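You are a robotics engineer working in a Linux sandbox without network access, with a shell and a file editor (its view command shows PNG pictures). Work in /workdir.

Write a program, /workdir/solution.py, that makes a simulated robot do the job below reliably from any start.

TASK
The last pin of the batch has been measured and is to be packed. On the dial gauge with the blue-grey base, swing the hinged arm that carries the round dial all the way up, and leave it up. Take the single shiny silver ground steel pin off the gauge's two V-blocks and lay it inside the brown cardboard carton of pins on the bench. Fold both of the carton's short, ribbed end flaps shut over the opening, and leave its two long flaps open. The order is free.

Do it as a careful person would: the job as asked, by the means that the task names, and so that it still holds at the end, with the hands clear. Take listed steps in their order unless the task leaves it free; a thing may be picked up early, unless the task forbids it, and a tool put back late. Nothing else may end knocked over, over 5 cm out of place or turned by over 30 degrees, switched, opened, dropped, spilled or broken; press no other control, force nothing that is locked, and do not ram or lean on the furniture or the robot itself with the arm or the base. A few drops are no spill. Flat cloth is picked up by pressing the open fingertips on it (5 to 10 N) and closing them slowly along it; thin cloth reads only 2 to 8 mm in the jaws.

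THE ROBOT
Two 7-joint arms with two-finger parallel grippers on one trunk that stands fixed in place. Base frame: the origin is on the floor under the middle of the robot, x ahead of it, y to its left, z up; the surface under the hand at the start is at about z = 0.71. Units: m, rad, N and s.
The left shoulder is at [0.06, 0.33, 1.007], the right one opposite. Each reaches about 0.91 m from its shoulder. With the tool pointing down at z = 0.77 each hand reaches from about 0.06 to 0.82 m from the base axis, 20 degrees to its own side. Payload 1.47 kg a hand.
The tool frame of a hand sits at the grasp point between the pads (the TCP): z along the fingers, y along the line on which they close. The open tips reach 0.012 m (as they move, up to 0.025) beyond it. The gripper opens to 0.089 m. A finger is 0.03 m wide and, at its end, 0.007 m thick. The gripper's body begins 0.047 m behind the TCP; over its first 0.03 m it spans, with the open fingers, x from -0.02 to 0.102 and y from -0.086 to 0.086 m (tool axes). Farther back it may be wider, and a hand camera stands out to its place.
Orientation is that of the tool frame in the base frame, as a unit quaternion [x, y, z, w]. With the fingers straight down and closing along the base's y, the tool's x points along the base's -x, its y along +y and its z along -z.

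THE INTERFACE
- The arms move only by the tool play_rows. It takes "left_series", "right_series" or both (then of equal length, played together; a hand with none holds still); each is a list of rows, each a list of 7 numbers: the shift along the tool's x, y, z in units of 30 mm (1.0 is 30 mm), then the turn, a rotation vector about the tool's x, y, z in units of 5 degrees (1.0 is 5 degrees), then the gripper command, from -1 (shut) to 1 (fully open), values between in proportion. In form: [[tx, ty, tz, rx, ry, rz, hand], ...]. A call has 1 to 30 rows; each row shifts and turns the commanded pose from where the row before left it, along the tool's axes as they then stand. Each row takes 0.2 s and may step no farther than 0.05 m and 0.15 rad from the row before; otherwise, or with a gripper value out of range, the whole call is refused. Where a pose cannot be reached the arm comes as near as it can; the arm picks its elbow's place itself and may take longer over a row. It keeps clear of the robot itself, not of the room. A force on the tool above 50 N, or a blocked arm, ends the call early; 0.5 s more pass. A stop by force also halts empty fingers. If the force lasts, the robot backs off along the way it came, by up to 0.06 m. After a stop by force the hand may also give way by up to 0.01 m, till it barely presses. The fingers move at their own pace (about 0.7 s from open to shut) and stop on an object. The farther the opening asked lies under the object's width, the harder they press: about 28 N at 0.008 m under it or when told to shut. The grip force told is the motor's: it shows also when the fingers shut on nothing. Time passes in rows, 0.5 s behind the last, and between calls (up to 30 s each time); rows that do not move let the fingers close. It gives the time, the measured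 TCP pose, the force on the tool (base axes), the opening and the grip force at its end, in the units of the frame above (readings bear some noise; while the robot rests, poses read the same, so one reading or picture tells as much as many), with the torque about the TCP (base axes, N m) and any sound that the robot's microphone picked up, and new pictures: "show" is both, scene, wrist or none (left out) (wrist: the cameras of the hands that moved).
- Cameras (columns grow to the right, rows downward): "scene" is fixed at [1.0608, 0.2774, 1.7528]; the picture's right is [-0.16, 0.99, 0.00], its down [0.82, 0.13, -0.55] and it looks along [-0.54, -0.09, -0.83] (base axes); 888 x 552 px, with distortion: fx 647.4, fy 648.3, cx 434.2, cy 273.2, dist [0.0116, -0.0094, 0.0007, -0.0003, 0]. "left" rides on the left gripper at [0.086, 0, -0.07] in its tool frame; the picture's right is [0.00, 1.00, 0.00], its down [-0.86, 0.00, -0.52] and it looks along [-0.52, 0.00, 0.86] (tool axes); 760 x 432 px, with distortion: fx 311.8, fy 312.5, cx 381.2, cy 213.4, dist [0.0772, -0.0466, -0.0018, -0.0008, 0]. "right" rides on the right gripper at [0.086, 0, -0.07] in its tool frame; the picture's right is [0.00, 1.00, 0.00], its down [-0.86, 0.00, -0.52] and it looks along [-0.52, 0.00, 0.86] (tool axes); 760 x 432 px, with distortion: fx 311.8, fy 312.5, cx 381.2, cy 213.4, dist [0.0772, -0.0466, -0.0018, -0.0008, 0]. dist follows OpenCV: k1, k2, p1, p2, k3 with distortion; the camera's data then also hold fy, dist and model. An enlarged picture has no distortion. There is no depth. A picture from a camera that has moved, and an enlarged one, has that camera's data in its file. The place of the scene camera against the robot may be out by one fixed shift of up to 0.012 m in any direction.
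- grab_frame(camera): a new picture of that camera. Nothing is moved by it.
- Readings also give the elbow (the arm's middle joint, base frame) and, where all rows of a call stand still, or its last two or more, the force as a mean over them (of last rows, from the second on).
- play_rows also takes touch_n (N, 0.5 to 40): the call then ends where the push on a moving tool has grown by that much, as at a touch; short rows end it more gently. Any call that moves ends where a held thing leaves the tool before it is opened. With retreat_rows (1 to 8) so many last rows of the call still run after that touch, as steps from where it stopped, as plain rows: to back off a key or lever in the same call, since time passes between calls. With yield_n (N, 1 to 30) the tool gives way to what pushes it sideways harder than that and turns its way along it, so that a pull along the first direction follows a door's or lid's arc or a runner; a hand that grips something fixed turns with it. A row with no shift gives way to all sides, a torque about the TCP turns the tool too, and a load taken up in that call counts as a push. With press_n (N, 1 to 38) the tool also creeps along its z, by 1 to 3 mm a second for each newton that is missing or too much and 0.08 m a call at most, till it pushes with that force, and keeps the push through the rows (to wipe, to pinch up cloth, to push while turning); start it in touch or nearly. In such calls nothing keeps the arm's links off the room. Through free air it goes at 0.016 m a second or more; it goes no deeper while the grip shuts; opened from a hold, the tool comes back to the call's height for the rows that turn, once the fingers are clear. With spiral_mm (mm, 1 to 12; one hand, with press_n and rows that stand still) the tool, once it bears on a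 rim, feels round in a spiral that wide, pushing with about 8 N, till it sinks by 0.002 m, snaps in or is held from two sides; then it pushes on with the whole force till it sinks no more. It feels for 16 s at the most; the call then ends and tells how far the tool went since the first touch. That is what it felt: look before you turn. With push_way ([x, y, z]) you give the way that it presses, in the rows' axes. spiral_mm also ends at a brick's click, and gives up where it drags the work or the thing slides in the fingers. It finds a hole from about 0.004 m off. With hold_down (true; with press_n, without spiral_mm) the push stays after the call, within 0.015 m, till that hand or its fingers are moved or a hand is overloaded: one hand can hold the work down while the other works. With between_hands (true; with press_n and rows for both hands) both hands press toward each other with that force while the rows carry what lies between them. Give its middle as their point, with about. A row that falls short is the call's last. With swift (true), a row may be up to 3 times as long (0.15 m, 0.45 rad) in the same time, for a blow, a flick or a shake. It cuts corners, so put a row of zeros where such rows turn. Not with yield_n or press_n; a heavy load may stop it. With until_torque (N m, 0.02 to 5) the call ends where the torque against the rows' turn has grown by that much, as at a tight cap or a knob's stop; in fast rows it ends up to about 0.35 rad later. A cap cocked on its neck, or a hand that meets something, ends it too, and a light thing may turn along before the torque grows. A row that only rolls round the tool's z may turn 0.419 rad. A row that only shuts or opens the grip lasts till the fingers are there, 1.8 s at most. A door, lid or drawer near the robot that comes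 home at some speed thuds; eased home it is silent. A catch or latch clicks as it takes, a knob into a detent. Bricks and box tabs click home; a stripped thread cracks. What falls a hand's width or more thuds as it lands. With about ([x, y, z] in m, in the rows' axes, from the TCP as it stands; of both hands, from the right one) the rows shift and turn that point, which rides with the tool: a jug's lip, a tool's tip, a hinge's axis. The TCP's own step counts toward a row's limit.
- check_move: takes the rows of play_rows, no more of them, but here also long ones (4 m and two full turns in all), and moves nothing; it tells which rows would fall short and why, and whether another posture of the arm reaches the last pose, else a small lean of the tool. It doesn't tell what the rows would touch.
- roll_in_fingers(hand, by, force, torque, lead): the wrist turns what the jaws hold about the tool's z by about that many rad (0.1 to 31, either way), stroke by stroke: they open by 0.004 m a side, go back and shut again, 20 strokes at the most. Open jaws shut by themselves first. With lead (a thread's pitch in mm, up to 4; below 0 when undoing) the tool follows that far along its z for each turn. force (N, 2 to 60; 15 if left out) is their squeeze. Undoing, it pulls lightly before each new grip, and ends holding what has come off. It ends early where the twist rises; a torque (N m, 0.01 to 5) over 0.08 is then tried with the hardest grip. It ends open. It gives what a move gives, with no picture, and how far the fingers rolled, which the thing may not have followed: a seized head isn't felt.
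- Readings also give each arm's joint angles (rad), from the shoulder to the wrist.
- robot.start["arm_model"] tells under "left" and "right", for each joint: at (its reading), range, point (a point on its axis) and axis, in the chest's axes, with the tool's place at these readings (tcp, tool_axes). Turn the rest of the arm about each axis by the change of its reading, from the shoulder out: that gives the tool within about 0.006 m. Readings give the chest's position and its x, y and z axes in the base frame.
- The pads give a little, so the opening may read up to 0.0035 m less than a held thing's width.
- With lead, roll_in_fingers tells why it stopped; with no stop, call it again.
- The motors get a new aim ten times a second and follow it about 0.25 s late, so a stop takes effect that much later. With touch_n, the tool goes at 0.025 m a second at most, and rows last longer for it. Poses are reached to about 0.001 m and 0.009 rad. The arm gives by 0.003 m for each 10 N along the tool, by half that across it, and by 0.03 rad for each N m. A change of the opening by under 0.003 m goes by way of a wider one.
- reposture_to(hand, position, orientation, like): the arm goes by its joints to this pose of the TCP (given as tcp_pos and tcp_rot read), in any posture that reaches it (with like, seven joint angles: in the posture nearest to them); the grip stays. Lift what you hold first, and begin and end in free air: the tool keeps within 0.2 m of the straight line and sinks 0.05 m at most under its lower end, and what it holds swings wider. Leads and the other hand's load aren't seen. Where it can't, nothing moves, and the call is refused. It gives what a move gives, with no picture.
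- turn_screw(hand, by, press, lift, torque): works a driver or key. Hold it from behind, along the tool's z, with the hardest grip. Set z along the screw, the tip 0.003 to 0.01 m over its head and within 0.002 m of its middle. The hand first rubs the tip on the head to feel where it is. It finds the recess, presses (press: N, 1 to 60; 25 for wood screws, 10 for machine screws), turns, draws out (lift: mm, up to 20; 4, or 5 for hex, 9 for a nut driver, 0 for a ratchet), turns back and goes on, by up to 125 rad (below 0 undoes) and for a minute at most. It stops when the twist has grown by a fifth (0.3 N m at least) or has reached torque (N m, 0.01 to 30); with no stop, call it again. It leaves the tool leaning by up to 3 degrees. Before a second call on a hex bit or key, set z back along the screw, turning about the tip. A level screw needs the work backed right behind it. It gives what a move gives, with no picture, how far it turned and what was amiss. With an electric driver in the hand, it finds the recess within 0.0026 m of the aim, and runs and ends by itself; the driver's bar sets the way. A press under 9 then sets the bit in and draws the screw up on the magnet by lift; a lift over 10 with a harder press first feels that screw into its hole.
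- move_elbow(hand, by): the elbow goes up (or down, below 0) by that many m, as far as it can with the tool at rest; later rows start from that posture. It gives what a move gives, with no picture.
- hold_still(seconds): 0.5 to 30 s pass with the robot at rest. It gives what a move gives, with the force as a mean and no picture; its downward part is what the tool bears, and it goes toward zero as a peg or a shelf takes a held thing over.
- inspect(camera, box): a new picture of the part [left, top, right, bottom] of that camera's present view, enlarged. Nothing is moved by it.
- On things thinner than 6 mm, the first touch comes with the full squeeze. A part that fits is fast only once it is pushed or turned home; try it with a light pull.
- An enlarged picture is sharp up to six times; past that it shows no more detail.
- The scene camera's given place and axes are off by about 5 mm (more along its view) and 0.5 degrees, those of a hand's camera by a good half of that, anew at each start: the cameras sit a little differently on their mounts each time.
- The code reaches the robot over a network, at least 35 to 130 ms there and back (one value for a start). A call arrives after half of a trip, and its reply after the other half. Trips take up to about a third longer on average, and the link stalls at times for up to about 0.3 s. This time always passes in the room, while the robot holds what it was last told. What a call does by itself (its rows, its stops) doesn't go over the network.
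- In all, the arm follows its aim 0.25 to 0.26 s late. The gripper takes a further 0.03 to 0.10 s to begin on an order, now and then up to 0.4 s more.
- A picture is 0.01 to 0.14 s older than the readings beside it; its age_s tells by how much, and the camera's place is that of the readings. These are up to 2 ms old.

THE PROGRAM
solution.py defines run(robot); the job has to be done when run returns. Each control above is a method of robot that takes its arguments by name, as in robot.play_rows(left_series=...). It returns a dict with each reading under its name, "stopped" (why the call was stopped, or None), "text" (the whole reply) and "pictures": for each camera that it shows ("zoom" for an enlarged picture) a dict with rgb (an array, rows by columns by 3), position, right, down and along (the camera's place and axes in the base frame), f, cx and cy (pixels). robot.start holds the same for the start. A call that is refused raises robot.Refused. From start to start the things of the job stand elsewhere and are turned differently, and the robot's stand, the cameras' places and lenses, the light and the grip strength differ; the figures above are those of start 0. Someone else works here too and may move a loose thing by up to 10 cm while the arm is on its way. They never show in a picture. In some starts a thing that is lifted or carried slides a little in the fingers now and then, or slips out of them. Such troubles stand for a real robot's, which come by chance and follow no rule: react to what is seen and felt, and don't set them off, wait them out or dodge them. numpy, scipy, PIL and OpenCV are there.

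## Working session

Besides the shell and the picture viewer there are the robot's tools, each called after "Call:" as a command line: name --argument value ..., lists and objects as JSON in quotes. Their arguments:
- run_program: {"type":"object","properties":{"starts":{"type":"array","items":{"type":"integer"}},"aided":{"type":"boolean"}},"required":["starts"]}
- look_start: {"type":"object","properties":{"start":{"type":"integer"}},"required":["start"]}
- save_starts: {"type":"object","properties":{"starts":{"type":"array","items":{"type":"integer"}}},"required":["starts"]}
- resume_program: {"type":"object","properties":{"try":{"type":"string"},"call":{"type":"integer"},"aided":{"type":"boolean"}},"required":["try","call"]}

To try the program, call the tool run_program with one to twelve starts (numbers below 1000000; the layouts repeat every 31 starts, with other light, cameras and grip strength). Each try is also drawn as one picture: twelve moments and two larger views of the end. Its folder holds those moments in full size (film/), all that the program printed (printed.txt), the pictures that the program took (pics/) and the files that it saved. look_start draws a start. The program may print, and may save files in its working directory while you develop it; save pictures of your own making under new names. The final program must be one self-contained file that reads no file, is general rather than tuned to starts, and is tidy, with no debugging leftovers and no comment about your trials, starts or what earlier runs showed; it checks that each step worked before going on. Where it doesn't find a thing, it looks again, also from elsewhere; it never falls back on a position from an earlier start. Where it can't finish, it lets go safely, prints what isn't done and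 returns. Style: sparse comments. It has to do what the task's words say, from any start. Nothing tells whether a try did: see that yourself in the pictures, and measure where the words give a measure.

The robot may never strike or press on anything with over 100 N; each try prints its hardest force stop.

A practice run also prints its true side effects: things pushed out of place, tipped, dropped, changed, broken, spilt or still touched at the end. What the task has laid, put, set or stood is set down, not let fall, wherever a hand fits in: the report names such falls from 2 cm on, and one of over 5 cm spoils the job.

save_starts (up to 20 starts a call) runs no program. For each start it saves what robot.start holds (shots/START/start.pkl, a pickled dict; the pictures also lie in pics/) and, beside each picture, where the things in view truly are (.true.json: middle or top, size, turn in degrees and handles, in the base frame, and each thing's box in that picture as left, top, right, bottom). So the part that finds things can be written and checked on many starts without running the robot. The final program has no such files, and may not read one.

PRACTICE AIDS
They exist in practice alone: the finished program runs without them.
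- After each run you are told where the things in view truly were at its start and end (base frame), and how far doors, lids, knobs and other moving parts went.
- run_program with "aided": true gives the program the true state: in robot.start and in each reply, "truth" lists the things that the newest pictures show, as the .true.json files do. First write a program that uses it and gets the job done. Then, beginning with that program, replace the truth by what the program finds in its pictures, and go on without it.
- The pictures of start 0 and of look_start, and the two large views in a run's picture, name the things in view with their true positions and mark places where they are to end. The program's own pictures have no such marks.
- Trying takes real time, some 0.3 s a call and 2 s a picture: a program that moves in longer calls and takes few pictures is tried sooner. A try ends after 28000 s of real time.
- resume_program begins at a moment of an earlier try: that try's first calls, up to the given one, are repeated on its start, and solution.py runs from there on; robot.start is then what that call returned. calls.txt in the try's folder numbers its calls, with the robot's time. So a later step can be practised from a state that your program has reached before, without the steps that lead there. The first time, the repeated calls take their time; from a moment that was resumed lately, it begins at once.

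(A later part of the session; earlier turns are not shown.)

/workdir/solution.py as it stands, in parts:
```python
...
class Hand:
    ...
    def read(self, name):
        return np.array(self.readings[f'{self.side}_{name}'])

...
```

View /workdir/runs/016_start145/film.png

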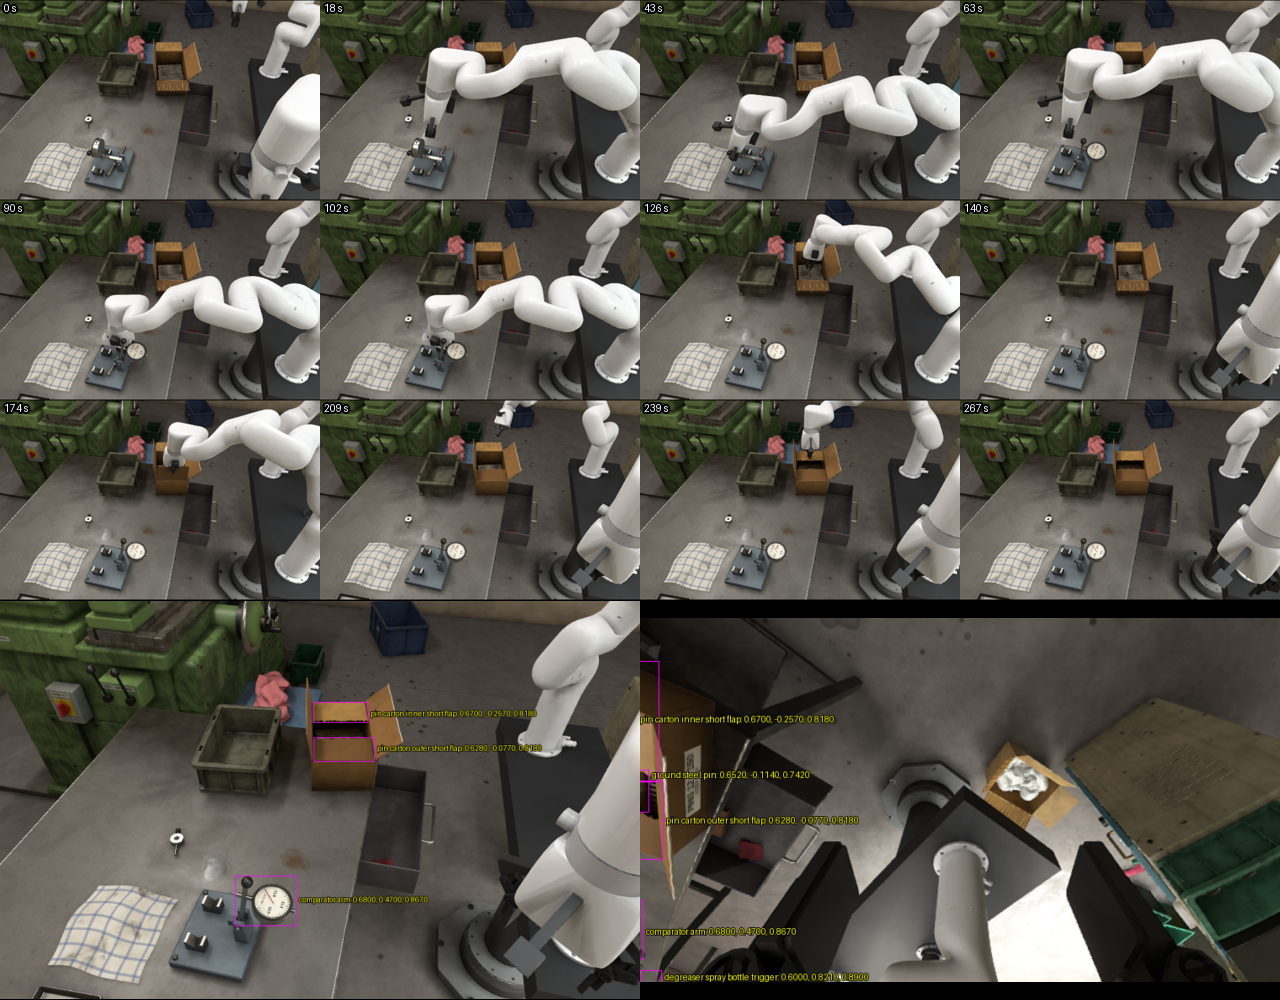

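```bash
cd /workdir && cat dev/build.sh && sh dev/build.sh && wc -l solution.py && python -c "import ast;ast.parse(open('solution.py').read())" && grep -n "V_SEAT" solution.py
```

```text
# usage: build.sh [dev files to append]
cd /workdir/src; cat a_geom.py b_hand.py c_plan.py d_view.py e_find.py f_job.py > ../solution.py
for f in "$@"; do cat ../dev/$f >> ../solution.py; done
1537 solution.py
113:    V_SEAT = -0.0405
139:        tops = [self.PLATE[1][2], self.V_SEAT] + [self.BAR[1][2]] * int(angle == 0)
158:        blocks[:, 2] = np.minimum(blocks[:, 2], self.V_SEAT - 0.0025 + np.abs(blocks[:, 0] - blocks[:, 0].mean()))
```

```bash
cd /workdir && sed -n 1,420p solution.py
```

```text
"""Raise the dial gauge's arm, lay the ground pin in the carton and fold its short flaps."""
import functools
import itertools
from collections import namedtuple

import cv2
import numpy as np
from scipy.optimize import least_squares
from scipy.spatial.transform import Rotation

X, Y, Z = np.eye(3)
BENCH_Z = 0.710
TRAVEL_Z = 1.00
PIN_R, PIN_LEN = 0.006, 0.150


class Trouble(Exception):
    """A step did not work; the job looks again and retries it."""


# ---------------------------------------------------------------- geometry

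def unit(v):
    v = np.asarray(v, float)
    return v / np.linalg.norm(v, axis=-1, keepdims=True)


def turn(axis, degrees):
    return cv2.Rodrigues(unit(axis) * np.radians(degrees))[0]


def rotvec(R):
    return Rotation.from_matrix(R).as_rotvec()


def frame(z, x):
    z = unit(z)
    x = unit(x - z * np.dot(x, z))
    return np.column_stack([x, np.cross(z, x), z])


def flat(v):
    return np.asarray(v) * [1, 1, 0]


def heading(degrees):
    return np.array([np.cos(np.radians(degrees)), np.sin(np.radians(degrees)), 0.0])


def blend(a, b, t):
    return a[0] + t * (b[0] - a[0]), a[1] @ cv2.Rodrigues(t * rotvec(a[1].T @ b[1]))[0]


def subdivide(way, step, angle):
    out = [way[0]]
    for a, b in zip(way, way[1:]):
        n = max(np.linalg.norm(b[0] - a[0]) / step, np.linalg.norm(rotvec(a[1].T @ b[1])) / angle)
        n = max(1, int(np.ceil(n)))
        out += [blend(a, b, (i + 1) / n) for i in range(n)]
    return out


def box_points(lo, hi, step):
    axes = [np.linspace(a, b, max(2, int(np.ceil((b - a) / step)) + 1)) for a, b in zip(lo, hi)]
    grid = np.stack(np.meshgrid(*axes), -1).reshape(-1, 3)
    return grid[(np.isclose(grid, lo) | np.isclose(grid, hi)).any(1)]


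def box_corners(lo, hi):
    return np.array(list(itertools.product(*zip(lo, hi))))


def disc_points(centre, radii, offsets, count):
    """Rings about the x axis."""
    return np.array([np.add(centre, [x, r * np.cos(a), r * np.sin(a)]) for x in offsets for r in radii
                     for a in np.linspace(0, 2 * np.pi, count, endpoint=False)])


def box_distance(points, lo, hi):
    d = np.maximum(lo - points, points - hi)
    return np.linalg.norm(np.maximum(d, 0), axis=-1) + np.minimum(d.max(-1), 0)


# ---------------------------------------------------------------- the things of the job

class Pin(namedtuple('Pin', 'centre axis')):
    def line(self, count=31):
        return self.centre + np.linspace(-0.5, 0.5, count)[:, None] * PIN_LEN * self.axis

    def cloud(self, rings=26, count=6):
        points = disc_points([0, 0, 0], [PIN_R], np.linspace(-0.5, 0.5, rings) * PIN_LEN, count)
        return self.centre + points @ frame(np.cross(self.axis, np.cross(Z, self.axis)), self.axis).T

    def solid(self):
        return self.cloud(2, 12)

    def offset(self, other):
        """How far the other pin lies beside this one; a shift along the axis counts less."""
        if other is None:
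            return np.inf
        beside = np.linalg.norm(np.cross(other.line(2) - self.centre, self.axis), axis=1).max()
        return max(beside, 0.3 * abs((other.centre - self.centre) @ self.axis))


class Gauge:
    """The dial gauge. Its frame is on the hinge, with x along the lowered arm."""
    HINGE_Z, UP = 0.792, 100.0
    PLATE = ([-0.025, -0.090, -0.082], [0.130, 0.090, -0.060])
    POST = [([-0.015, -0.021, -0.060], [0.015, 0.021, -0.008]),
            ([-0.012, -0.022, -0.008], [0.012, 0.022, 0.013]),
            ([0.012, -0.008, -0.021], [0.029, 0.008, -0.004])]
    BLOCKS = [([0.064, y, -0.060], [0.106, y + 0.020, -0.030]) for y in (-0.055, 0.035)]
    V_SEAT = -0.0405
    BAR = ([0.0, -0.006, -0.004], [0.124, 0.006, 0.004])
    STEM = ([0.080, -0.004, -0.030], [0.090, 0.004, 0.018])
    CAP = ([0.081, -0.004, 0.086], [0.091, 0.004, 0.098])
    KNOB, KNOB_R = np.array([0.133, 0.0, 0.002]), 0.011
    DIAL, DIAL_R = np.array([0.087, 0.0, 0.052]), 0.036

    def __init__(self, x, y, yaw):
        self.pose = np.array([x, y, yaw])
        self.hinge = np.array([x, y, self.HINGE_Z])
        self.R = turn(Z, yaw)

    def fixed(self, points):
        return self.hinge + np.asarray(points) @ self.R.T

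    def swung(self, points, angle):
        return self.fixed(np.asarray(points) @ turn(-Y, angle).T)

    def local(self, points):
        return (points - self.hinge) @ self.R

    def middle(self):
        return self.fixed([0.055, 0.0, -0.045])

    def pin_heights(self, angle):
        """Where a pin's axis may lie: on the plate, in the V-blocks or across the lowered arm."""
        tops = [self.PLATE[1][2], self.V_SEAT] + [self.BAR[1][2]] * int(angle == 0)
        return [self.HINGE_Z + top + PIN_R for top in tops]

    def on_plate(self, point, margin=0.0):
        p, (lo, hi) = self.local(point)[:2], np.array(self.PLATE)[:, :2]
        return bool(((p > lo + margin) & (p < hi - margin)).all())

    def knob_points(self):
        r = self.KNOB_R
        return np.vstack([disc_points(self.KNOB, [np.sqrt(r * r - x * x)], [x], 12) for x in np.linspace(-r, r, 7)])

    def dial_points(self):
        return np.vstack([disc_points(self.DIAL, [self.DIAL_R], np.linspace(-0.012, 0.012, 5), 40),
                          disc_points(self.DIAL, [0.009, 0.018, 0.027], [-0.012, 0.012], 20)])

    def cloud(self, angle, without=None):
        moving = [box_points(*b, 0.005) for b in (self.BAR, self.STEM, self.CAP)]
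        moving += [p for name, p in (('knob', self.knob_points()), ('dial', self.dial_points())) if name != without]
        blocks = np.vstack([box_points(*b, 0.005) for b in self.BLOCKS])
        blocks[:, 2] = np.minimum(blocks[:, 2], self.V_SEAT - 0.0025 + np.abs(blocks[:, 0] - blocks[:, 0].mean()))
        still = [blocks] + [box_points(*b, 0.005) for b in self.POST]
        return np.vstack([self.swung(np.vstack(moving), angle), self.fixed(np.vstack(still))])

    def plate_solid(self):
        (lo, hi), bevel = np.array(self.PLATE), 0.003
        return self.fixed(np.vstack([box_corners(lo, hi - bevel * Z), box_corners(lo + bevel, hi - flat([bevel] * 3))]))

    def block_solids(self):
        return [self.fixed(box_corners(*b)) for b in self.BLOCKS]

    def post_solids(self):
        return [self.fixed(box_corners(*b)) for b in self.POST]

    def arm_solids(self, angle):
        parts = [box_corners(*b) for b in (self.BAR, self.STEM, self.CAP)] + [self.knob_points(), self.dial_points()]
        return [self.swung(p, angle) for p in parts]

    def fittings(self, angle):
        return self.block_solids() + self.post_solids() + self.arm_solids(angle)

    def plate_cloud(self):
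        lo, hi = self.PLATE
        return self.fixed(box_points([lo[0], lo[1], hi[2] - 1e-4], hi, 0.006))


class Carton:
    """The carton. Flaps 0 and 1 are the short ones, 2 and 3 the long ones; 0 degrees is shut."""
    HALF = np.array([0.146, 0.088])
    RIM_Z, FILL_Z = 0.820, 0.736
    SHORT_FLAPS = (0, 1)
    # outward direction, hinge distance, hinge height, length, half width
    FLAPS = [(-X, 0.145, 0.818, 0.101, 0.082), (X, 0.145, 0.818, 0.101, 0.082),
             (-Y, 0.086, 0.822, 0.084, 0.146), (Y, 0.086, 0.822, 0.089, 0.146)]
    OPEN = (170, 178, 136, 99)

    def __init__(self, x, y, yaw, angles):
        self.pose = np.array([x, y, yaw])
        self.centre = np.array([x, y, 0.0])
        self.R = turn(Z, yaw)
        self.angles = np.array(angles, float)

    def world(self, points):
        return self.centre + np.asarray(points) @ self.R.T

    def local(self, points):
        return (points - self.centre) @ self.R

    def on_flap(self, i, radius, side=0.0, angle=None):
        out, distance, height = self.FLAPS[i][:3]
        a = np.radians(self.angles[i] if angle is None else angle)
        radius, side = np.asarray(radius)[..., None], np.asarray(side)[..., None]
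        return self.world(out * distance + Z * height + radius * (Z * np.sin(a) - out * np.cos(a))
                          + side * np.cross(Z, out))

    def flap_corners(self, i, angle=None):
        length, half = self.FLAPS[i][3:]
        return self.on_flap(i, [0, length, length, 0], [-half, -half, half, half], angle)

    def flap_cloud(self, i, step=0.011):
        length, half = self.FLAPS[i][3:]
        r, s = np.meshgrid(np.linspace(0, length, int(length / step)), np.linspace(-half, half, int(2 * half / step)))
        return self.on_flap(i, r.ravel(), s.ravel())

    def cloud(self, without=None):
        parts = [self.flap_cloud(i) for i in range(4) if i != without]
        for half in (self.HALF, self.HALF - 0.005):
            p = box_points([*-half, BENCH_Z], [*half, self.RIM_Z], 0.012)
            parts.append(self.world(p[np.isclose(np.abs(p[:, :2]), half).any(1)]))
        return np.vstack(parts)

    def level(self, z):
        return self.world(box_corners([*(0.005 - self.HALF), z], [*(self.HALF - 0.005), z]))

    def solids(self):
        body = self.world(box_corners([*-self.HALF, BENCH_Z], [*self.HALF, self.RIM_Z]))
        return [body] + [self.flap_corners(i) for i in range(4)]

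    def is_under(self, point):
        return bool((np.abs(self.local(point)[:2]) < self.HALF).all())

    def offset(self, other):
        return np.linalg.norm(self.level(0) - other.level(0), axis=1).max()


# ---------------------------------------------------------------- the gripper's shape

def tip_reach(opening):
    """How far the fingertips stand out beyond the TCP."""
    return 0.025 - 0.05 * (1 - np.sqrt(1 - ((opening / 2 - 0.011) / 0.05) ** 2))


def trunk_cloud():
    """The robot's own mast, arm bases and mounting plate."""
    boxes = [([-0.03, -0.03, 0.74], [0.03, 0.03, 1.3]), ([0.10, -0.45, 0.72], [0.17, 0.45, 0.75])]
    boxes += [([0.0, y - 0.07, 0.74], [0.13, y + 0.07, 1.08]) for y in (-0.33, 0.33)]
    return np.vstack([box_points(*b, 0.03) for b in boxes])


def gripper_boxes(opening):
    """Boxes over (x, |y|, z) of the tool frame, and the extra room that each should have."""
    w, t = opening / 2, tip_reach(opening)
    parts = np.array([
        (-0.016, 0.016, w, w + 0.007, t - 0.042, t, 0.0),
        (-0.010, 0.010, w, w + 0.013, t - 0.045, t - 0.011, 0.0),
        (-0.015, 0.015, w, w + 0.020, -0.050, t - 0.042, 0.001),
        (-0.009, 0.009, w, w + 0.034, -0.060, t - 0.052, 0.001),
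        (-0.008, 0.008, w, min(w + 0.053, 0.088), -0.090, t - 0.062, 0.002),
        (-0.025, 0.032, -1, 0.053, -0.090, -0.047, 0.002),
        (-0.038, 0.038, -1, 0.053, -0.195, -0.090, 0.003),
        (-0.058, -0.030, -1, 0.019, -0.123, -0.083, 0.002),
        (0.035, 0.080, -1, 0.008, -0.130, -0.088, 0.003),
        (0.072, 0.110, -1, 0.020, -0.102, -0.065, 0.003),
        (-0.060, 0.060, -1, 0.060, -0.320, -0.195, 0.010)])
    return parts[:, 0:6:2], parts[:, 1:6:2], parts[:, 6]


def clearance(cloud, poses, opening, cap=0.03):
    """Least gap between the gripper at these poses and a cloud of points, up to cap."""
    lo, hi, room = gripper_boxes(opening)
    least = cap
    for p, R in poses:
        local = (cloud - p) @ R
        local[:, 1] = np.abs(local[:, 1])
        local = local[((local > lo.min(0) - cap) & (local < hi.max(0) + cap)).all(1)]
        if len(local):
            least = min(least, (box_distance(local[:, None], lo, hi) - room).min())
    return least


# ---------------------------------------------------------------- arms

class Kinematics:
    STRETCH = 0.642

    def __init__(self, model, chest):
        self.at = np.array(model['at'])
        self.lo, self.hi = np.array(model['range']).T
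        self.points, self.axes = np.array(model['point']) + chest, unit(model['axis'])
        self.tcp = np.array(model['tcp']) + chest
        self.R = Rotation.from_matrix(np.array(model['tool_axes']).T).as_matrix()
        self.shoulder = self.points[0]

    def forward(self, q):
        R, t, points, axes = np.eye(3), np.zeros(3), [], []
        for point, axis, change in zip(self.points, self.axes, q - self.at):
            points.append(R @ point + t)
            axes.append(R @ axis)
            R = R @ cv2.Rodrigues(axis * change)[0]
            t = points[-1] - R @ point
        return R @ self.tcp + t, R @ self.R, np.array(points), np.array(axes)

    def inverse(self, pose, q, margin=0.15):
        """Joint angles near q that reach the pose, or None."""
        for _ in range(60):
            p, R, points, axes = self.forward(q)
            error = np.r_[pose[0] - p, 0.25 * cv2.Rodrigues(pose[1] @ R.T)[0].ravel()]
            size = np.linalg.norm(error)
            if size < 5e-4:
                return q
            J = np.vstack([np.cross(axes, p - points).T, 0.25 * axes.T])
            step = J.T @ np.linalg.solve(J @ J.T + 4e-4 * np.eye(6), error * min(1, 0.12 / size))
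            q = np.clip(q + step, self.lo + margin, self.hi - margin)
        return None

    def stretch(self, pose):
        """Distance from the shoulder to the wrist."""
        z = pose[1][:, 2]
        d = pose[0] - 0.247 * z - self.shoulder
        return np.hypot(d @ z, np.linalg.norm(np.cross(d, z)) - 0.076)

    def outward(self, point):
        return unit(flat(point - self.shoulder))

    def eased(self, pose, limit=0.625):
        """The pose, leaned away from the shoulder as far as the reach asks."""
        axis = np.cross(self.outward(pose[0]), Z)
        for lean in range(0, 62, 2):
            leaned = pose[0], turn(axis, lean) @ pose[1]
            if self.stretch(leaned) < limit:
                break
        return leaned

    def posture(self, way):
        """An elbow-up posture at the way's first pose from which all of it can be followed, or None."""
        way = subdivide(way, 0.05, 0.25)
        if max(map(self.stretch, way)) > self.STRETCH:
            return None
        p, R = way[0]
        out = self.outward(p - 0.2 * R[:, 2])
        swing = np.arctan2(out[1], out[0]) * self.axes[0, 2]
        found = [self.inverse(way[0], np.array([swing, 0.2, 0, 1.6, 0, 1.3, roll])) for roll in (0, 2, -2)]
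        for first in sorted((q for q in found if q is not None), key=lambda q: abs(q[2]) + 0.3 * abs(q[4])):
            q = first
            for pose in way[1:]:
                q = self.inverse(pose, q)
                if q is None:
                    break
            if q is not None and abs(first[2]) < 1.2 and abs(q[2]) < 1.2:
                return first
        return None


class Hand:
    FULL = 0.089

    def __init__(self, robot, side, readings):
        self.robot, self.side, self.readings = robot, side, readings
        self.kin = Kinematics(readings['arm_model'][side], np.array(readings['chest position']))
        self.aim = self.pose()
        self.grip = 1.0
        self.held = self.camera_fix = None

    def read(self, name):
        return np.array(self.readings[f'{self.side}_{name}'])

    def pose(self):
        return self.read('tcp_pos'), Rotation.from_quat(self.read('tcp_rot')).as_matrix()

    def width(self):
        return float(self.read('gripper_width'))

    def grips_pin(self):
        return self.grip < -0.9 and abs(self.width() - 2 * PIN_R) < 0.004

    def look(self):
        return View(self.robot.grab_frame(camera=self.side)['pictures'][self.side], self)

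    def note(self, reply, aim):
        self.readings.update(reply)
        lost = reply['stopped'] or 'commanded pose is now' in reply['text'] or not self.is_at(aim, 0.008)
        self.aim = self.pose() if lost else aim
        return reply['stopped']

    def is_at(self, pose, within=0.004):
        p, R = self.pose()
        return np.linalg.norm(p - pose[0]) < within and np.linalg.norm(rotvec(R.T @ pose[1])) < 10 * within

    def follow(self, way, step=0.03, angle=0.12, **guard):
        """Moves through the poses; returns why it stopped early, or None."""
        poses = subdivide([self.aim, *way], step, angle)
        rows = [[*(a[1].T @ (b[0] - a[0]) / 0.03).tolist(), *(np.degrees(rotvec(a[1].T @ b[1])) / 5).tolist(),
                 self.grip] for a, b in zip(poses, poses[1:])]
        for i in range(0, len(rows), 30):
            part = rows[i:i + 30]
            aim = poses[i + len(part)]
            stopped = self.note(self.robot.play_rows(**{f'{self.side}_series': part}, **guard), aim)
            if stopped or self.aim is not aim:
                return stopped or 'fell short'
        return None

    def move(self, way, **options):
        stopped = self.follow(way, **options)
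        if stopped:
            raise Trouble(f'the {self.side} hand did not get through ({stopped})')

    def retrace(self, way):
        """Goes back from where the hand stands on a way to its beginning."""
        poses = subdivide(way, 0.008, 0.04)
        nearest = int(np.argmin([np.linalg.norm(p - self.aim[0]) for p, _ in poses]))
        self.follow(poses[:nearest + 1][::-1])

    def shift(self, by, **options):
```

```bash
cd /workdir && sed -n 420,800p solution.py
```

```text
    def shift(self, by, **options):
        return self.follow([(self.aim[0] + by, self.aim[1])], **options)

    def set_opening(self, opening):
        self.grip = float(np.clip(2 * opening / self.FULL - 1, -1, 1))
        self.follow([self.aim])

    def rest(self):
        self.note(self.robot.hold_still(seconds=0.8), self.aim)

    def rise(self):
        p, R = self.aim
        if p[2] < TRAVEL_Z - 0.01:
            heights = np.arange(p[2] + 0.04, TRAVEL_Z + 0.04, 0.04).clip(max=TRAVEL_Z)
            self.move([self.kin.eased((np.r_[p[:2], z], R), self.kin.STRETCH) for z in heights])

    def travel(self, way):
        """Goes through free air to the first pose of a way, in a posture that suits the rest of it."""
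        self.rise()
        q = self.kin.posture(way)
        if q is None:
            raise Trouble(f'a pose is out of the {self.side} hand\'s reach')
        self.reposture(way[0], q)

    def reposture(self, pose, q, splits=2):
        """A move that is refused is made in halves."""
        try:
            reply = self.robot.reposture_to(hand=self.side, position=pose[0].tolist(), like=q.tolist(),
                                            orientation=Rotation.from_matrix(pose[1]).as_quat().tolist())
        except self.robot.Refused as reason:
            if not splits:
                raise Trouble(f'the {self.side} arm found no way ({reason})')
            half = (self.read('joint angles') + q) / 2
            p, R = self.kin.forward(half)[:2]
            self.reposture((flat(p) + max(p[2], TRAVEL_Z) * Z, R), half, splits - 1)
            return self.reposture(pose, q, splits - 1)
        if self.note(reply, pose) or not self.is_at(pose, 0.008):
            raise Trouble(f'the {self.side} arm did not arrive ({reply["stopped"]})')

    def park(self):
        out = heading(50 * np.sign(self.kin.shoulder[1]))
        pose = flat(self.kin.shoulder) + 0.36 * out + 1.12 * Z, frame(-Z, out)
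        if not self.is_at(pose, 0.01):
            self.travel([pose])


# ---------------------------------------------------------------- planning

Swing = namedtuple('Swing', 'hand opening squeeze approach arc')
Grasp = namedtuple('Grasp', 'hand opening approach strokes escape held score')
Fold = namedtuple('Fold', 'key hand approach sweep')
PIN_DEPTH, LIFT = 0.020, 0.007
BEARINGS = (0, 30, -30, 60, -60, 90, -90, 96, -96, 102, -102, 110, -110)
PRISED = 135


def from_above(hand, pose, step=0.04):
    """A way that comes straight down to the pose from the travel height."""
    p, R = pose
    n = max(1, int(np.ceil((TRAVEL_Z - p[2]) / step)))
    heights = np.linspace(max(TRAVEL_Z, p[2] + 0.02), p[2], n + 1)[:-1]
    return [hand.kin.eased((np.r_[p[:2], z], R), hand.kin.STRETCH - 0.002) for z in heights] + [pose]


def plan_swing(hands, gauge, others):
    """Holds the knob, or the dial's case where the knob is out of reach; the grip turns on its own axis."""
    knob = [('knob', gauge.KNOB + 0.003 * X, 0.015, 0.044, 0.010, lean, 30, side)
            for lean in (-8, -4, 0, 4) for side in (0, 16, -16)]
    dial = [('dial', gauge.DIAL, 0.008, Hand.FULL, 0.067, lean, 55, 0) for lean in (10, 20, 30, 40)]
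    for (part, point, depth, opening, squeeze, lean, gain, side), hand in itertools.product(knob + dial, hands):
        def pose(angle):
            slip = lean + gain * angle / gauge.UP - angle
            R = gauge.R @ turn(-Y, angle) @ turn(X, side) @ turn(-Y, slip) @ frame(-Z, X)
            return gauge.swung(point, angle) - depth * R[:, 2], R
        p, R = pose(0)
        approach = from_above(hand, hand.kin.eased((p - 0.03 * R[:, 2], R), hand.kin.STRETCH)) + [(p, R)]
        angles = np.linspace(0, gauge.UP, 6)
        if max(hand.kin.stretch(pose(a)) for a in angles) > hand.kin.STRETCH:
            continue
        gaps = [clearance(np.vstack([gauge.cloud(a, part), others]), [pose(a)], opening) for a in angles]
        gaps.append(clearance(np.vstack([gauge.cloud(0), others]), subdivide(approach, 0.015, 0.1), opening))
        if min(gaps) > 0.004 and hand.kin.posture(approach + [pose(a) for a in angles]) is not None:
            return Swing(hand, opening, squeeze, approach, pose)
    raise Trouble('no hand can get at the gauge arm')


def pin_in_world(held, pose):
    return Pin(pose[0] + pose[1] @ held.centre, pose[1] @ held.axis)


def pin_clearance(cloud, held, poses):
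    least = 0.03
    for pose in poses:
        centre, axis = pin_in_world(held, pose)
        d = cloud - centre
        d -= np.clip(d @ axis, PIN_R - PIN_LEN / 2, PIN_LEN / 2 - PIN_R)[:, None] * axis
        least = min(least, np.linalg.norm(d, axis=1).min() - PIN_R)
    return least


def laying_pose(held, pin, lean=0):
    """The tool pose that puts the held pin there, with the fingers pointing down or leaned about the pin."""
    R = turn(pin.axis, lean) @ frame(np.cross(pin.axis, np.cross(-Z, pin.axis)), pin.axis) @ \
        frame(np.cross(held.axis, np.cross(Z, held.axis)), held.axis).T
    return pin.centre - R @ held.centre, R


def escape_moves(pin, cloud):
    """Level moves (shift, twist), best first, after which the pin can go straight up; with the room they leave."""
    cloud = cloud[np.linalg.norm(flat(cloud - pin.centre), axis=1) < 0.22]
    itself, across, moves = Pin(np.zeros(3), pin.axis), np.cross(Z, pin.axis), []
    at_rest = pin_clearance(cloud, itself, [(pin.centre + LIFT * Z, np.eye(3))])
    for a, b, twist in itertools.product((0, 0.006, -0.006, 0.014, -0.014, 0.025, -0.025),
                                         (0, 0.03, -0.03, 0.06, -0.06, 0.1, -0.1), (0, 10, -10, 20, -20)):
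        start, shift = pin.centre + LIFT * Z, a * across + b * pin.axis
        level = [(start + t * shift, turn(Z, t * twist)) for t in (0.12, 0.3, 0.5, 0.75, 1)]
        near = pin_clearance(cloud, itself, level)
        if near < min(at_rest - 0.0005, 0.003):
            continue
        up = [(start + shift + h * Z, turn(Z, twist)) for h in np.arange(0, 0.2, 0.008)]
        room = pin_clearance(cloud, itself, up)
        cost = 0.02 * np.linalg.norm(shift) + 5e-5 * abs(twist) + 0.5 * max(0.003 - near, 0)
        if room > 0.001:
            moves.append((min(room, 0.008) - cost, shift, twist))
    return sorted(moves, key=lambda m: -m[0])[:40]


def plan_escape(hand, pose, pin, moves, cloud):
    """The first of the moves that the gripper has room for."""
    p, R = pose[0] + LIFT * Z, pose[1]
    at_rest = clearance(cloud, [pose], 2 * PIN_R)
    for score, shift, twist in moves:
        aside = pin.centre + shift + turn(Z, twist) @ (p - pin.centre), turn(Z, twist) @ R
        way = [(p, R)] + from_above(hand, aside)[::-1]
        if max(map(hand.kin.stretch, way)) <= hand.kin.STRETCH and \
                clearance(cloud, subdivide(way, 0.012, 0.1), 2 * PIN_R) > min(0.6 * at_rest, 0.005):
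            return score, way
    return -np.inf, None


def plan_packing(hand, held, carton):
    """A way down into the carton that lays the pin lengthwise on the others, or None."""
    cloud, options = carton.cloud(), []
    places = itertools.product((0, 0.02, -0.02, 0.04, -0.04, 0.049, -0.049), np.linspace(-0.016, 0.016, 5))
    for (along, across), sign, lean in itertools.product(places, (1, -1), (0, 7, -7, 12, -12)):
        pin = Pin(carton.world([along, across, carton.FILL_Z + PIN_R]), sign * carton.R[:, 0])
        p, R = laying_pose(held, pin, lean)
        stretch = hand.kin.stretch((p, R))
        if stretch < hand.kin.STRETCH - 0.003:
            cost = abs(along) + 3 * abs(across) + 0.02 * abs(lean) + 3 * max(stretch - 0.615, 0)
            options.append((cost - 0.02 * R[:, 0] @ hand.kin.outward(p), (p, R)))
    for _, (p, R) in sorted(options, key=lambda o: o[0]):
        way = from_above(hand, (p, R)) + [(p - 0.014 * Z, R)]
        poses = subdivide(way, 0.025, 0.1)
        if clearance(cloud, poses, 0.020) > 0.010 and pin_clearance(cloud, held, poses) > 0.015 \
                and hand.kin.posture(way) is not None:
            return way
    return None


def plan_setting_down(hand, hands, spots, cloud):
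    """A way down to the bench, at a bare spot that suits both hands."""
    options = []
    for (clutter, centre, axis), sign in itertools.product(spots, (1, -1)):
        p, R = laying_pose(hand.held, Pin(centre, sign * axis))
        stretch = max(h.kin.stretch((p, R)) for h in hands)
        if hand.kin.stretch((p, R)) < hand.kin.STRETCH - 0.003:
            cost = clutter + 5 * max(stretch - 0.61, 0) + 0.2 * (stretch > hand.kin.STRETCH)
            options.append((cost - 0.02 * R[:, 0] @ hand.kin.outward(p), (p, R)))
    for _, (p, R) in sorted(options, key=lambda o: o[0]):
        way = from_above(hand, (p, R)) + [(p - 0.014 * Z, R)]
        poses = subdivide(way, 0.025, 0.1)
        if min(clearance(cloud, poses, 0.034), pin_clearance(cloud, hand.held, poses)) > 0.022 \
                and hand.kin.posture(way) is not None:
            return way
    raise Trouble('there is no free place to put the pin down')


def grasp_poses(hands, pin, cloud, raised):
    """Collision-free grasps as (gap, cost, hand, pose, opening, distance from the pin's middle)."""
    down = np.cross(pin.axis, np.cross(-Z, pin.axis))
    leans = [(0, 0), (0, 15), (0, -15), (0, 30), (0, -30)] if raised else [(0, 0), (8, 0), (-8, 0), (0, 9), (0, -9)]
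    spots = np.linspace(-0.036, 0.036, 13) if raised else np.linspace(-0.072, 0.072, 25)
    for hand, sign, (pitch, lean), along in itertools.product(hands, (1, -1), leans, spots):
        R = frame(down, sign * pin.axis) @ turn(Y, pitch) @ turn(X, lean)
        shallow = bool(pitch or lean) and not raised
        depth = PIN_DEPTH + 0.002 * shallow - 0.004 * raised
        pose = pin.centre + along * pin.axis - depth * R[:, 2], R
        stretch = hand.kin.stretch(pose)
        if stretch > hand.kin.STRETCH or (pitch and abs(along) > 0.055):
            continue
        cost = 0.03 * abs(along) + 0.006 * shallow + 2e-5 * abs(lean) + 0.08 * max(stretch - 0.62, 0) \
            + 0.0003 * (1 - R[:, 0] @ hand.kin.outward(pose[0]))
        for opening in (0.022,) if shallow and lean else (0.022, 0.027, 0.034):
            gap = min(clearance(cloud, [pose], opening), opening / 2 - PIN_R, 0.009)
            if gap > 0:
                yield gap, cost, hand, pose, opening, along


def plan_grasp(hands, pin, cloud, gauge, carton):
    """The roomiest grasp, by preference one with which that hand also reaches into the carton.

    The pin sags when it is held near an end. There it is first drawn along its axis and then gripped anew.
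    """
    raised = gauge.local(pin.centre)[2] > gauge.PLATE[1][2] + 3 * PIN_R
    itself = Pin(np.zeros(3), pin.axis)

    @functools.lru_cache(None)
    def after_feeding(feed):
        fed = Pin(pin.centre + feed * pin.axis, pin.axis)
        gaps = [pin_clearance(cloud, itself, [(c, np.eye(3))]) for c in (pin.centre, fed.centre)]
        falls = gauge.on_plate(pin.centre) and not gauge.on_plate(fed.centre, 0.010)
        if feed and (raised or falls or gaps[1] < min(gaps[0] - 0.001, 0.002)):
            return fed, []
        return fed, escape_moves(fed, cloud)

    options = []
    for gap, cost, hand, pose, opening, along in grasp_poses(hands, pin, cloud, raised):
        feeds = [along - np.sign(along) * left for left in (0, 0.012, 0.024) if left < abs(along) - 0.02]
        for feed in feeds + [0.0] * int(abs(along) < 0.037):
            off = abs(along - feed)
            extra = 0.002 * bool(feed) + 0.05 * off + 0.3 * max(off - 0.025 - 0.011 * raised, 0)
            options.append((gap, cost + extra, hand, pose, opening, round(feed, 3)))
    best, best_score, packs = None, -np.inf, {}
    for gap, cost, hand, pose, opening, feed in sorted(options, key=lambda o: o[1] - o[0]):
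        if gap - cost + 0.008 <= best_score:
            break
        fed, moves = after_feeding(feed)
        if not moves or gap - cost + moves[0][0] <= best_score:
            continue
        held = Pin((fed.centre - pose[0]) @ pose[1], pin.axis @ pose[1])
        key = hand.side, *np.round(held.centre, 3), *np.round(held.axis * np.sign(held.axis[0]), 2)
        if key not in packs:
            packs[key] = plan_packing(hand, held, carton) is not None
        if not packs[key]:
            cost += 0.004 if gauge.on_plate(pin.centre) else 0.03
        approach = from_above(hand, pose)
        count = int(np.ceil(abs(feed) / 0.031))
        strokes = [(pose[0] + feed / count * pin.axis, pose[1]) for _ in range(count)]
        drawn = strokes[:1]
        gap = min(gap, clearance(cloud, subdivide(approach, 0.012, 0.1), opening),
                  clearance(cloud, subdivide([pose] + drawn, 0.012, 0.1), opening))
        if gap <= 0 or gap - cost + moves[0][0] <= best_score:
            continue
        room, escape = plan_escape(hand, pose, fed, moves, cloud)
        if gap - cost + room > best_score and hand.kin.posture(approach + drawn + escape) is not None:
            best_score = gap - cost + room
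            best = Grasp(hand, opening, approach, strokes, escape, held, best_score)
    return best


def under_flap(carton, i, bearing, angle):
    """Where a fingertip that came in from this bearing bears on the flap; it moves to the middle as the flap rises."""
    length, half = carton.FLAPS[i][3:]
    entering = np.interp(angle, [75, 125], [0, 1])
    radius = length - 0.024 + 0.013 * entering * (abs(bearing) < 45)
    return carton.on_flap(i, radius, np.clip(bearing / 60, -1, 1) * (half - 0.011) * entering, angle)


def slanting_in(carton, i, bearing, lean, roll):
    out = turn(Z, bearing) @ carton.R @ carton.FLAPS[i][0]
    return frame(-Z - np.tan(np.radians(lean)) * out, Z) @ turn(Z, roll)


def plan_fold(hands, carton, i, others, failed):
    """The shut fingers slip under the flap's edge, lift it and sweep it over to just short of shut."""
    cloud, flap = np.vstack([carton.cloud(without=i), others]), carton.flap_cloud(i, 0.004)
    out, start = carton.R @ carton.FLAPS[i][0], carton.angles[i]
    below = unit(carton.on_flap(i, 1, 0, start + 1) - carton.on_flap(i, 1, 0, start - 1))

    def pose(angle, hand, bearing, lean, roll):
        tip, first = under_flap(carton, i, bearing, angle), slanting_in(carton, i, bearing, lean, roll)
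        last = hand.kin.eased((tip + 0.024 * Z, frame(-Z, out * np.sign(first[:, 0] @ out))), 0.632)
        R = blend((tip, first), last, np.interp(angle, [65, 165], [1, 0]))[1]
        return tip - tip_reach(0) * R[:, 2], R

    options = []
    for choice in itertools.product(hands, BEARINGS, (48, 38), (0, 20, -20)):
        hand, bearing, lean, roll = choice
        p, R = pose(start, *choice)
        stretch = hand.kin.stretch((p + 0.03 * below, R))
        if stretch < hand.kin.STRETCH:
            options.append((abs(bearing) / 100 + (48 - lean) / 30 + abs(roll) / 100 + 0.3 * stretch
                            + 12 * max(stretch - 0.59, 0) + 2 * failed.count((i, hand.side, bearing)), choice))
    options.sort(key=lambda o: o[0])
    for need, (_, choice) in itertools.product((0.016, 0.006), options):
        hand, bearing = choice[:2]
        p, R = pose(start, *choice)
        depths = [d for d in np.arange(0.015, 0.045, 0.003) if clearance(flap, [(p + d * below, R)], 0.0) > 0.001]
        if not depths:
            continue
        under = p + depths[0] * below, R
        entry = under[0] - 0.045 * R[:, 2] + 0.014 * unit(flat(-R[:, 2])) + 0.005 * below, R
        approach = from_above(hand, entry) + [under]
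        if clearance(cloud, approach, 0.0) < need or clearance(flap, subdivide(approach[:-1], 0.015, 1), 0.0) < 0.008:
            continue
        sweep = [pose(a, *choice) for a in np.linspace(start, 14, 2 + int(start / 12))]
        whole = sweep + [(sweep[-1][0] - 0.018 * Z, sweep[-1][1])]
        if clearance(cloud, whole, 0.0) > need and hand.kin.posture(approach + whole) is not None:
            return Fold((i, hand.side, bearing), hand, approach, sweep)
    raise Trouble('no hand can get under a short flap')


def plan_prising(hands, carton, i, others):
    """The lower finger of the open hand, which needs less room under a flap, lifts it part of the way."""
    cloud, options = np.vstack([carton.cloud(without=i), others]), []
    for hand, bearing, lean, roll in itertools.product(hands, BEARINGS, (48, 42), (90, -90)):
        R = slanting_in(carton, i, bearing, lean, roll)
        finger, back = R @ [0, -np.sign(R[2, 1]) * hand.FULL / 2, tip_reach(hand.FULL)], unit(flat(-R[:, 2]))
        first, *rest = (under_flap(carton, i, bearing, a) - finger for a in np.linspace(carton.angles[i], PRISED, 5))
        under = first - 0.009 * Z
        approach = from_above(hand, (under + 0.028 * back, R)) + [(under, R)]
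        sweep = [(p, R) for p in rest + [rest[-1] + 0.035 * back]]
        stretch = max(map(hand.kin.stretch, approach + sweep))
        if stretch < hand.kin.STRETCH:
            cost = abs(bearing) / 100 + (48 - lean) / 30 + 12 * max(stretch - 0.59, 0)
            options.append((cost, Fold((i, hand.side, bearing), hand, approach, sweep)))
    for need, (_, plan) in itertools.product((0.016, 0.006), sorted(options, key=lambda o: o[0])):
        way = plan.approach + plan.sweep
        if clearance(cloud, way, Hand.FULL) > need and plan.hand.kin.posture(way) is not None:
            return plan
    raise Trouble('no hand can prise up a short flap')


def viewpoint(hand, target, height, roll, ahead, shift=0.0):
    """The tool points at the target from that height, rolled about its axis; ahead tips the camera's view up."""
    out = hand.kin.outward(target)
    for lean in range(0, 62, 3):
        R = turn(np.cross(out, Z), lean) @ frame(-Z, turn(Z, roll) @ out)
        pose = target + shift - R[:, 2] * (target[2] - height) / R[2, 2], R @ turn(Y, ahead)
        if hand.kin.stretch(pose) < 0.62:
            break
    return pose


# ---------------------------------------------------------------- pictures

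class View:
    """A picture with its camera. Colours are log ratios, taken relative to the bench in that picture."""

    def __init__(self, picture, hand=None):
        self.hand = hand
        self.given = np.array(picture['position'], float), \
            Rotation.from_matrix(np.column_stack([picture[k] for k in ('right', 'down', 'along')])).as_matrix()
        self.focal = np.array([picture['f'], picture.get('fy', picture['f'])])
        self.middle = np.array([picture['cx'], picture['cy']])
        self.dist = np.array(picture.get('dist', np.zeros(5)), float)
        self.correct(np.zeros(6) if hand is None or hand.camera_fix is None else hand.camera_fix)
        rgb = np.log(cv2.GaussianBlur(np.asarray(picture['rgb'], np.float32), (0, 0), 0.7) + 4)
        self.size = np.array(rgb.shape[1::-1])
        self.open = self.unblocked()
        maps = rgb[..., 2] - rgb[..., 0], rgb[..., 1] - (rgb[..., 0] + rgb[..., 2]) / 2, rgb.mean(2)
        grey = self.open * (maps[0] > np.percentile(maps[0][self.open > 0], 75) - 0.33)
        bench = box_points([0.40, -0.4, BENCH_Z], [0.90, 0.8, BENCH_Z + 1e-4], 0.015)
        bench = bench[self.sample(np.float32(grey), bench) > 0.99]
        self.blue, self.green, self.light = (
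            m - mode(self.sample(m, bench) if len(bench) > 200 else m[grey > 0]) for m in maps)

    def paintwork(self):
        """How much each pixel looks like the gauge's blue-grey paint."""
        return ramp(self.blue, 0.07, 0.17) * ramp(self.blue, 0.46, 0.34) * ramp(np.abs(self.green), 0.08, 0.04) \
            * ramp(self.light, 0.65, 0.4) * self.open

    def card(self):
        """How much each pixel looks like brown card."""
        return ramp(self.blue, -0.13, -0.29) * ramp(np.abs(self.green + 0.12 * self.blue), 0.10, 0.06) * self.open

    def correct(self, fix):
        p, R = self.given
        self.position, self.R = p + R @ fix[:3], R @ cv2.Rodrigues(np.array(fix[3:]))[0]

    def unblocked(self):
        """Where the hand's own fingers do not hide the view."""
        mask = np.ones(self.size[::-1], np.uint8)
        if self.hand:
            p, R = self.hand.pose()
            for (lo, hi), side in itertools.product(list(zip(*gripper_boxes(self.hand.width())[:2]))[:4], (1, -1)):
                corners = box_points(lo - 0.003, hi + 0.003, 0.01) * [1, side, 1]
                paint(mask, self.project(p + corners @ R.T), 0)
```

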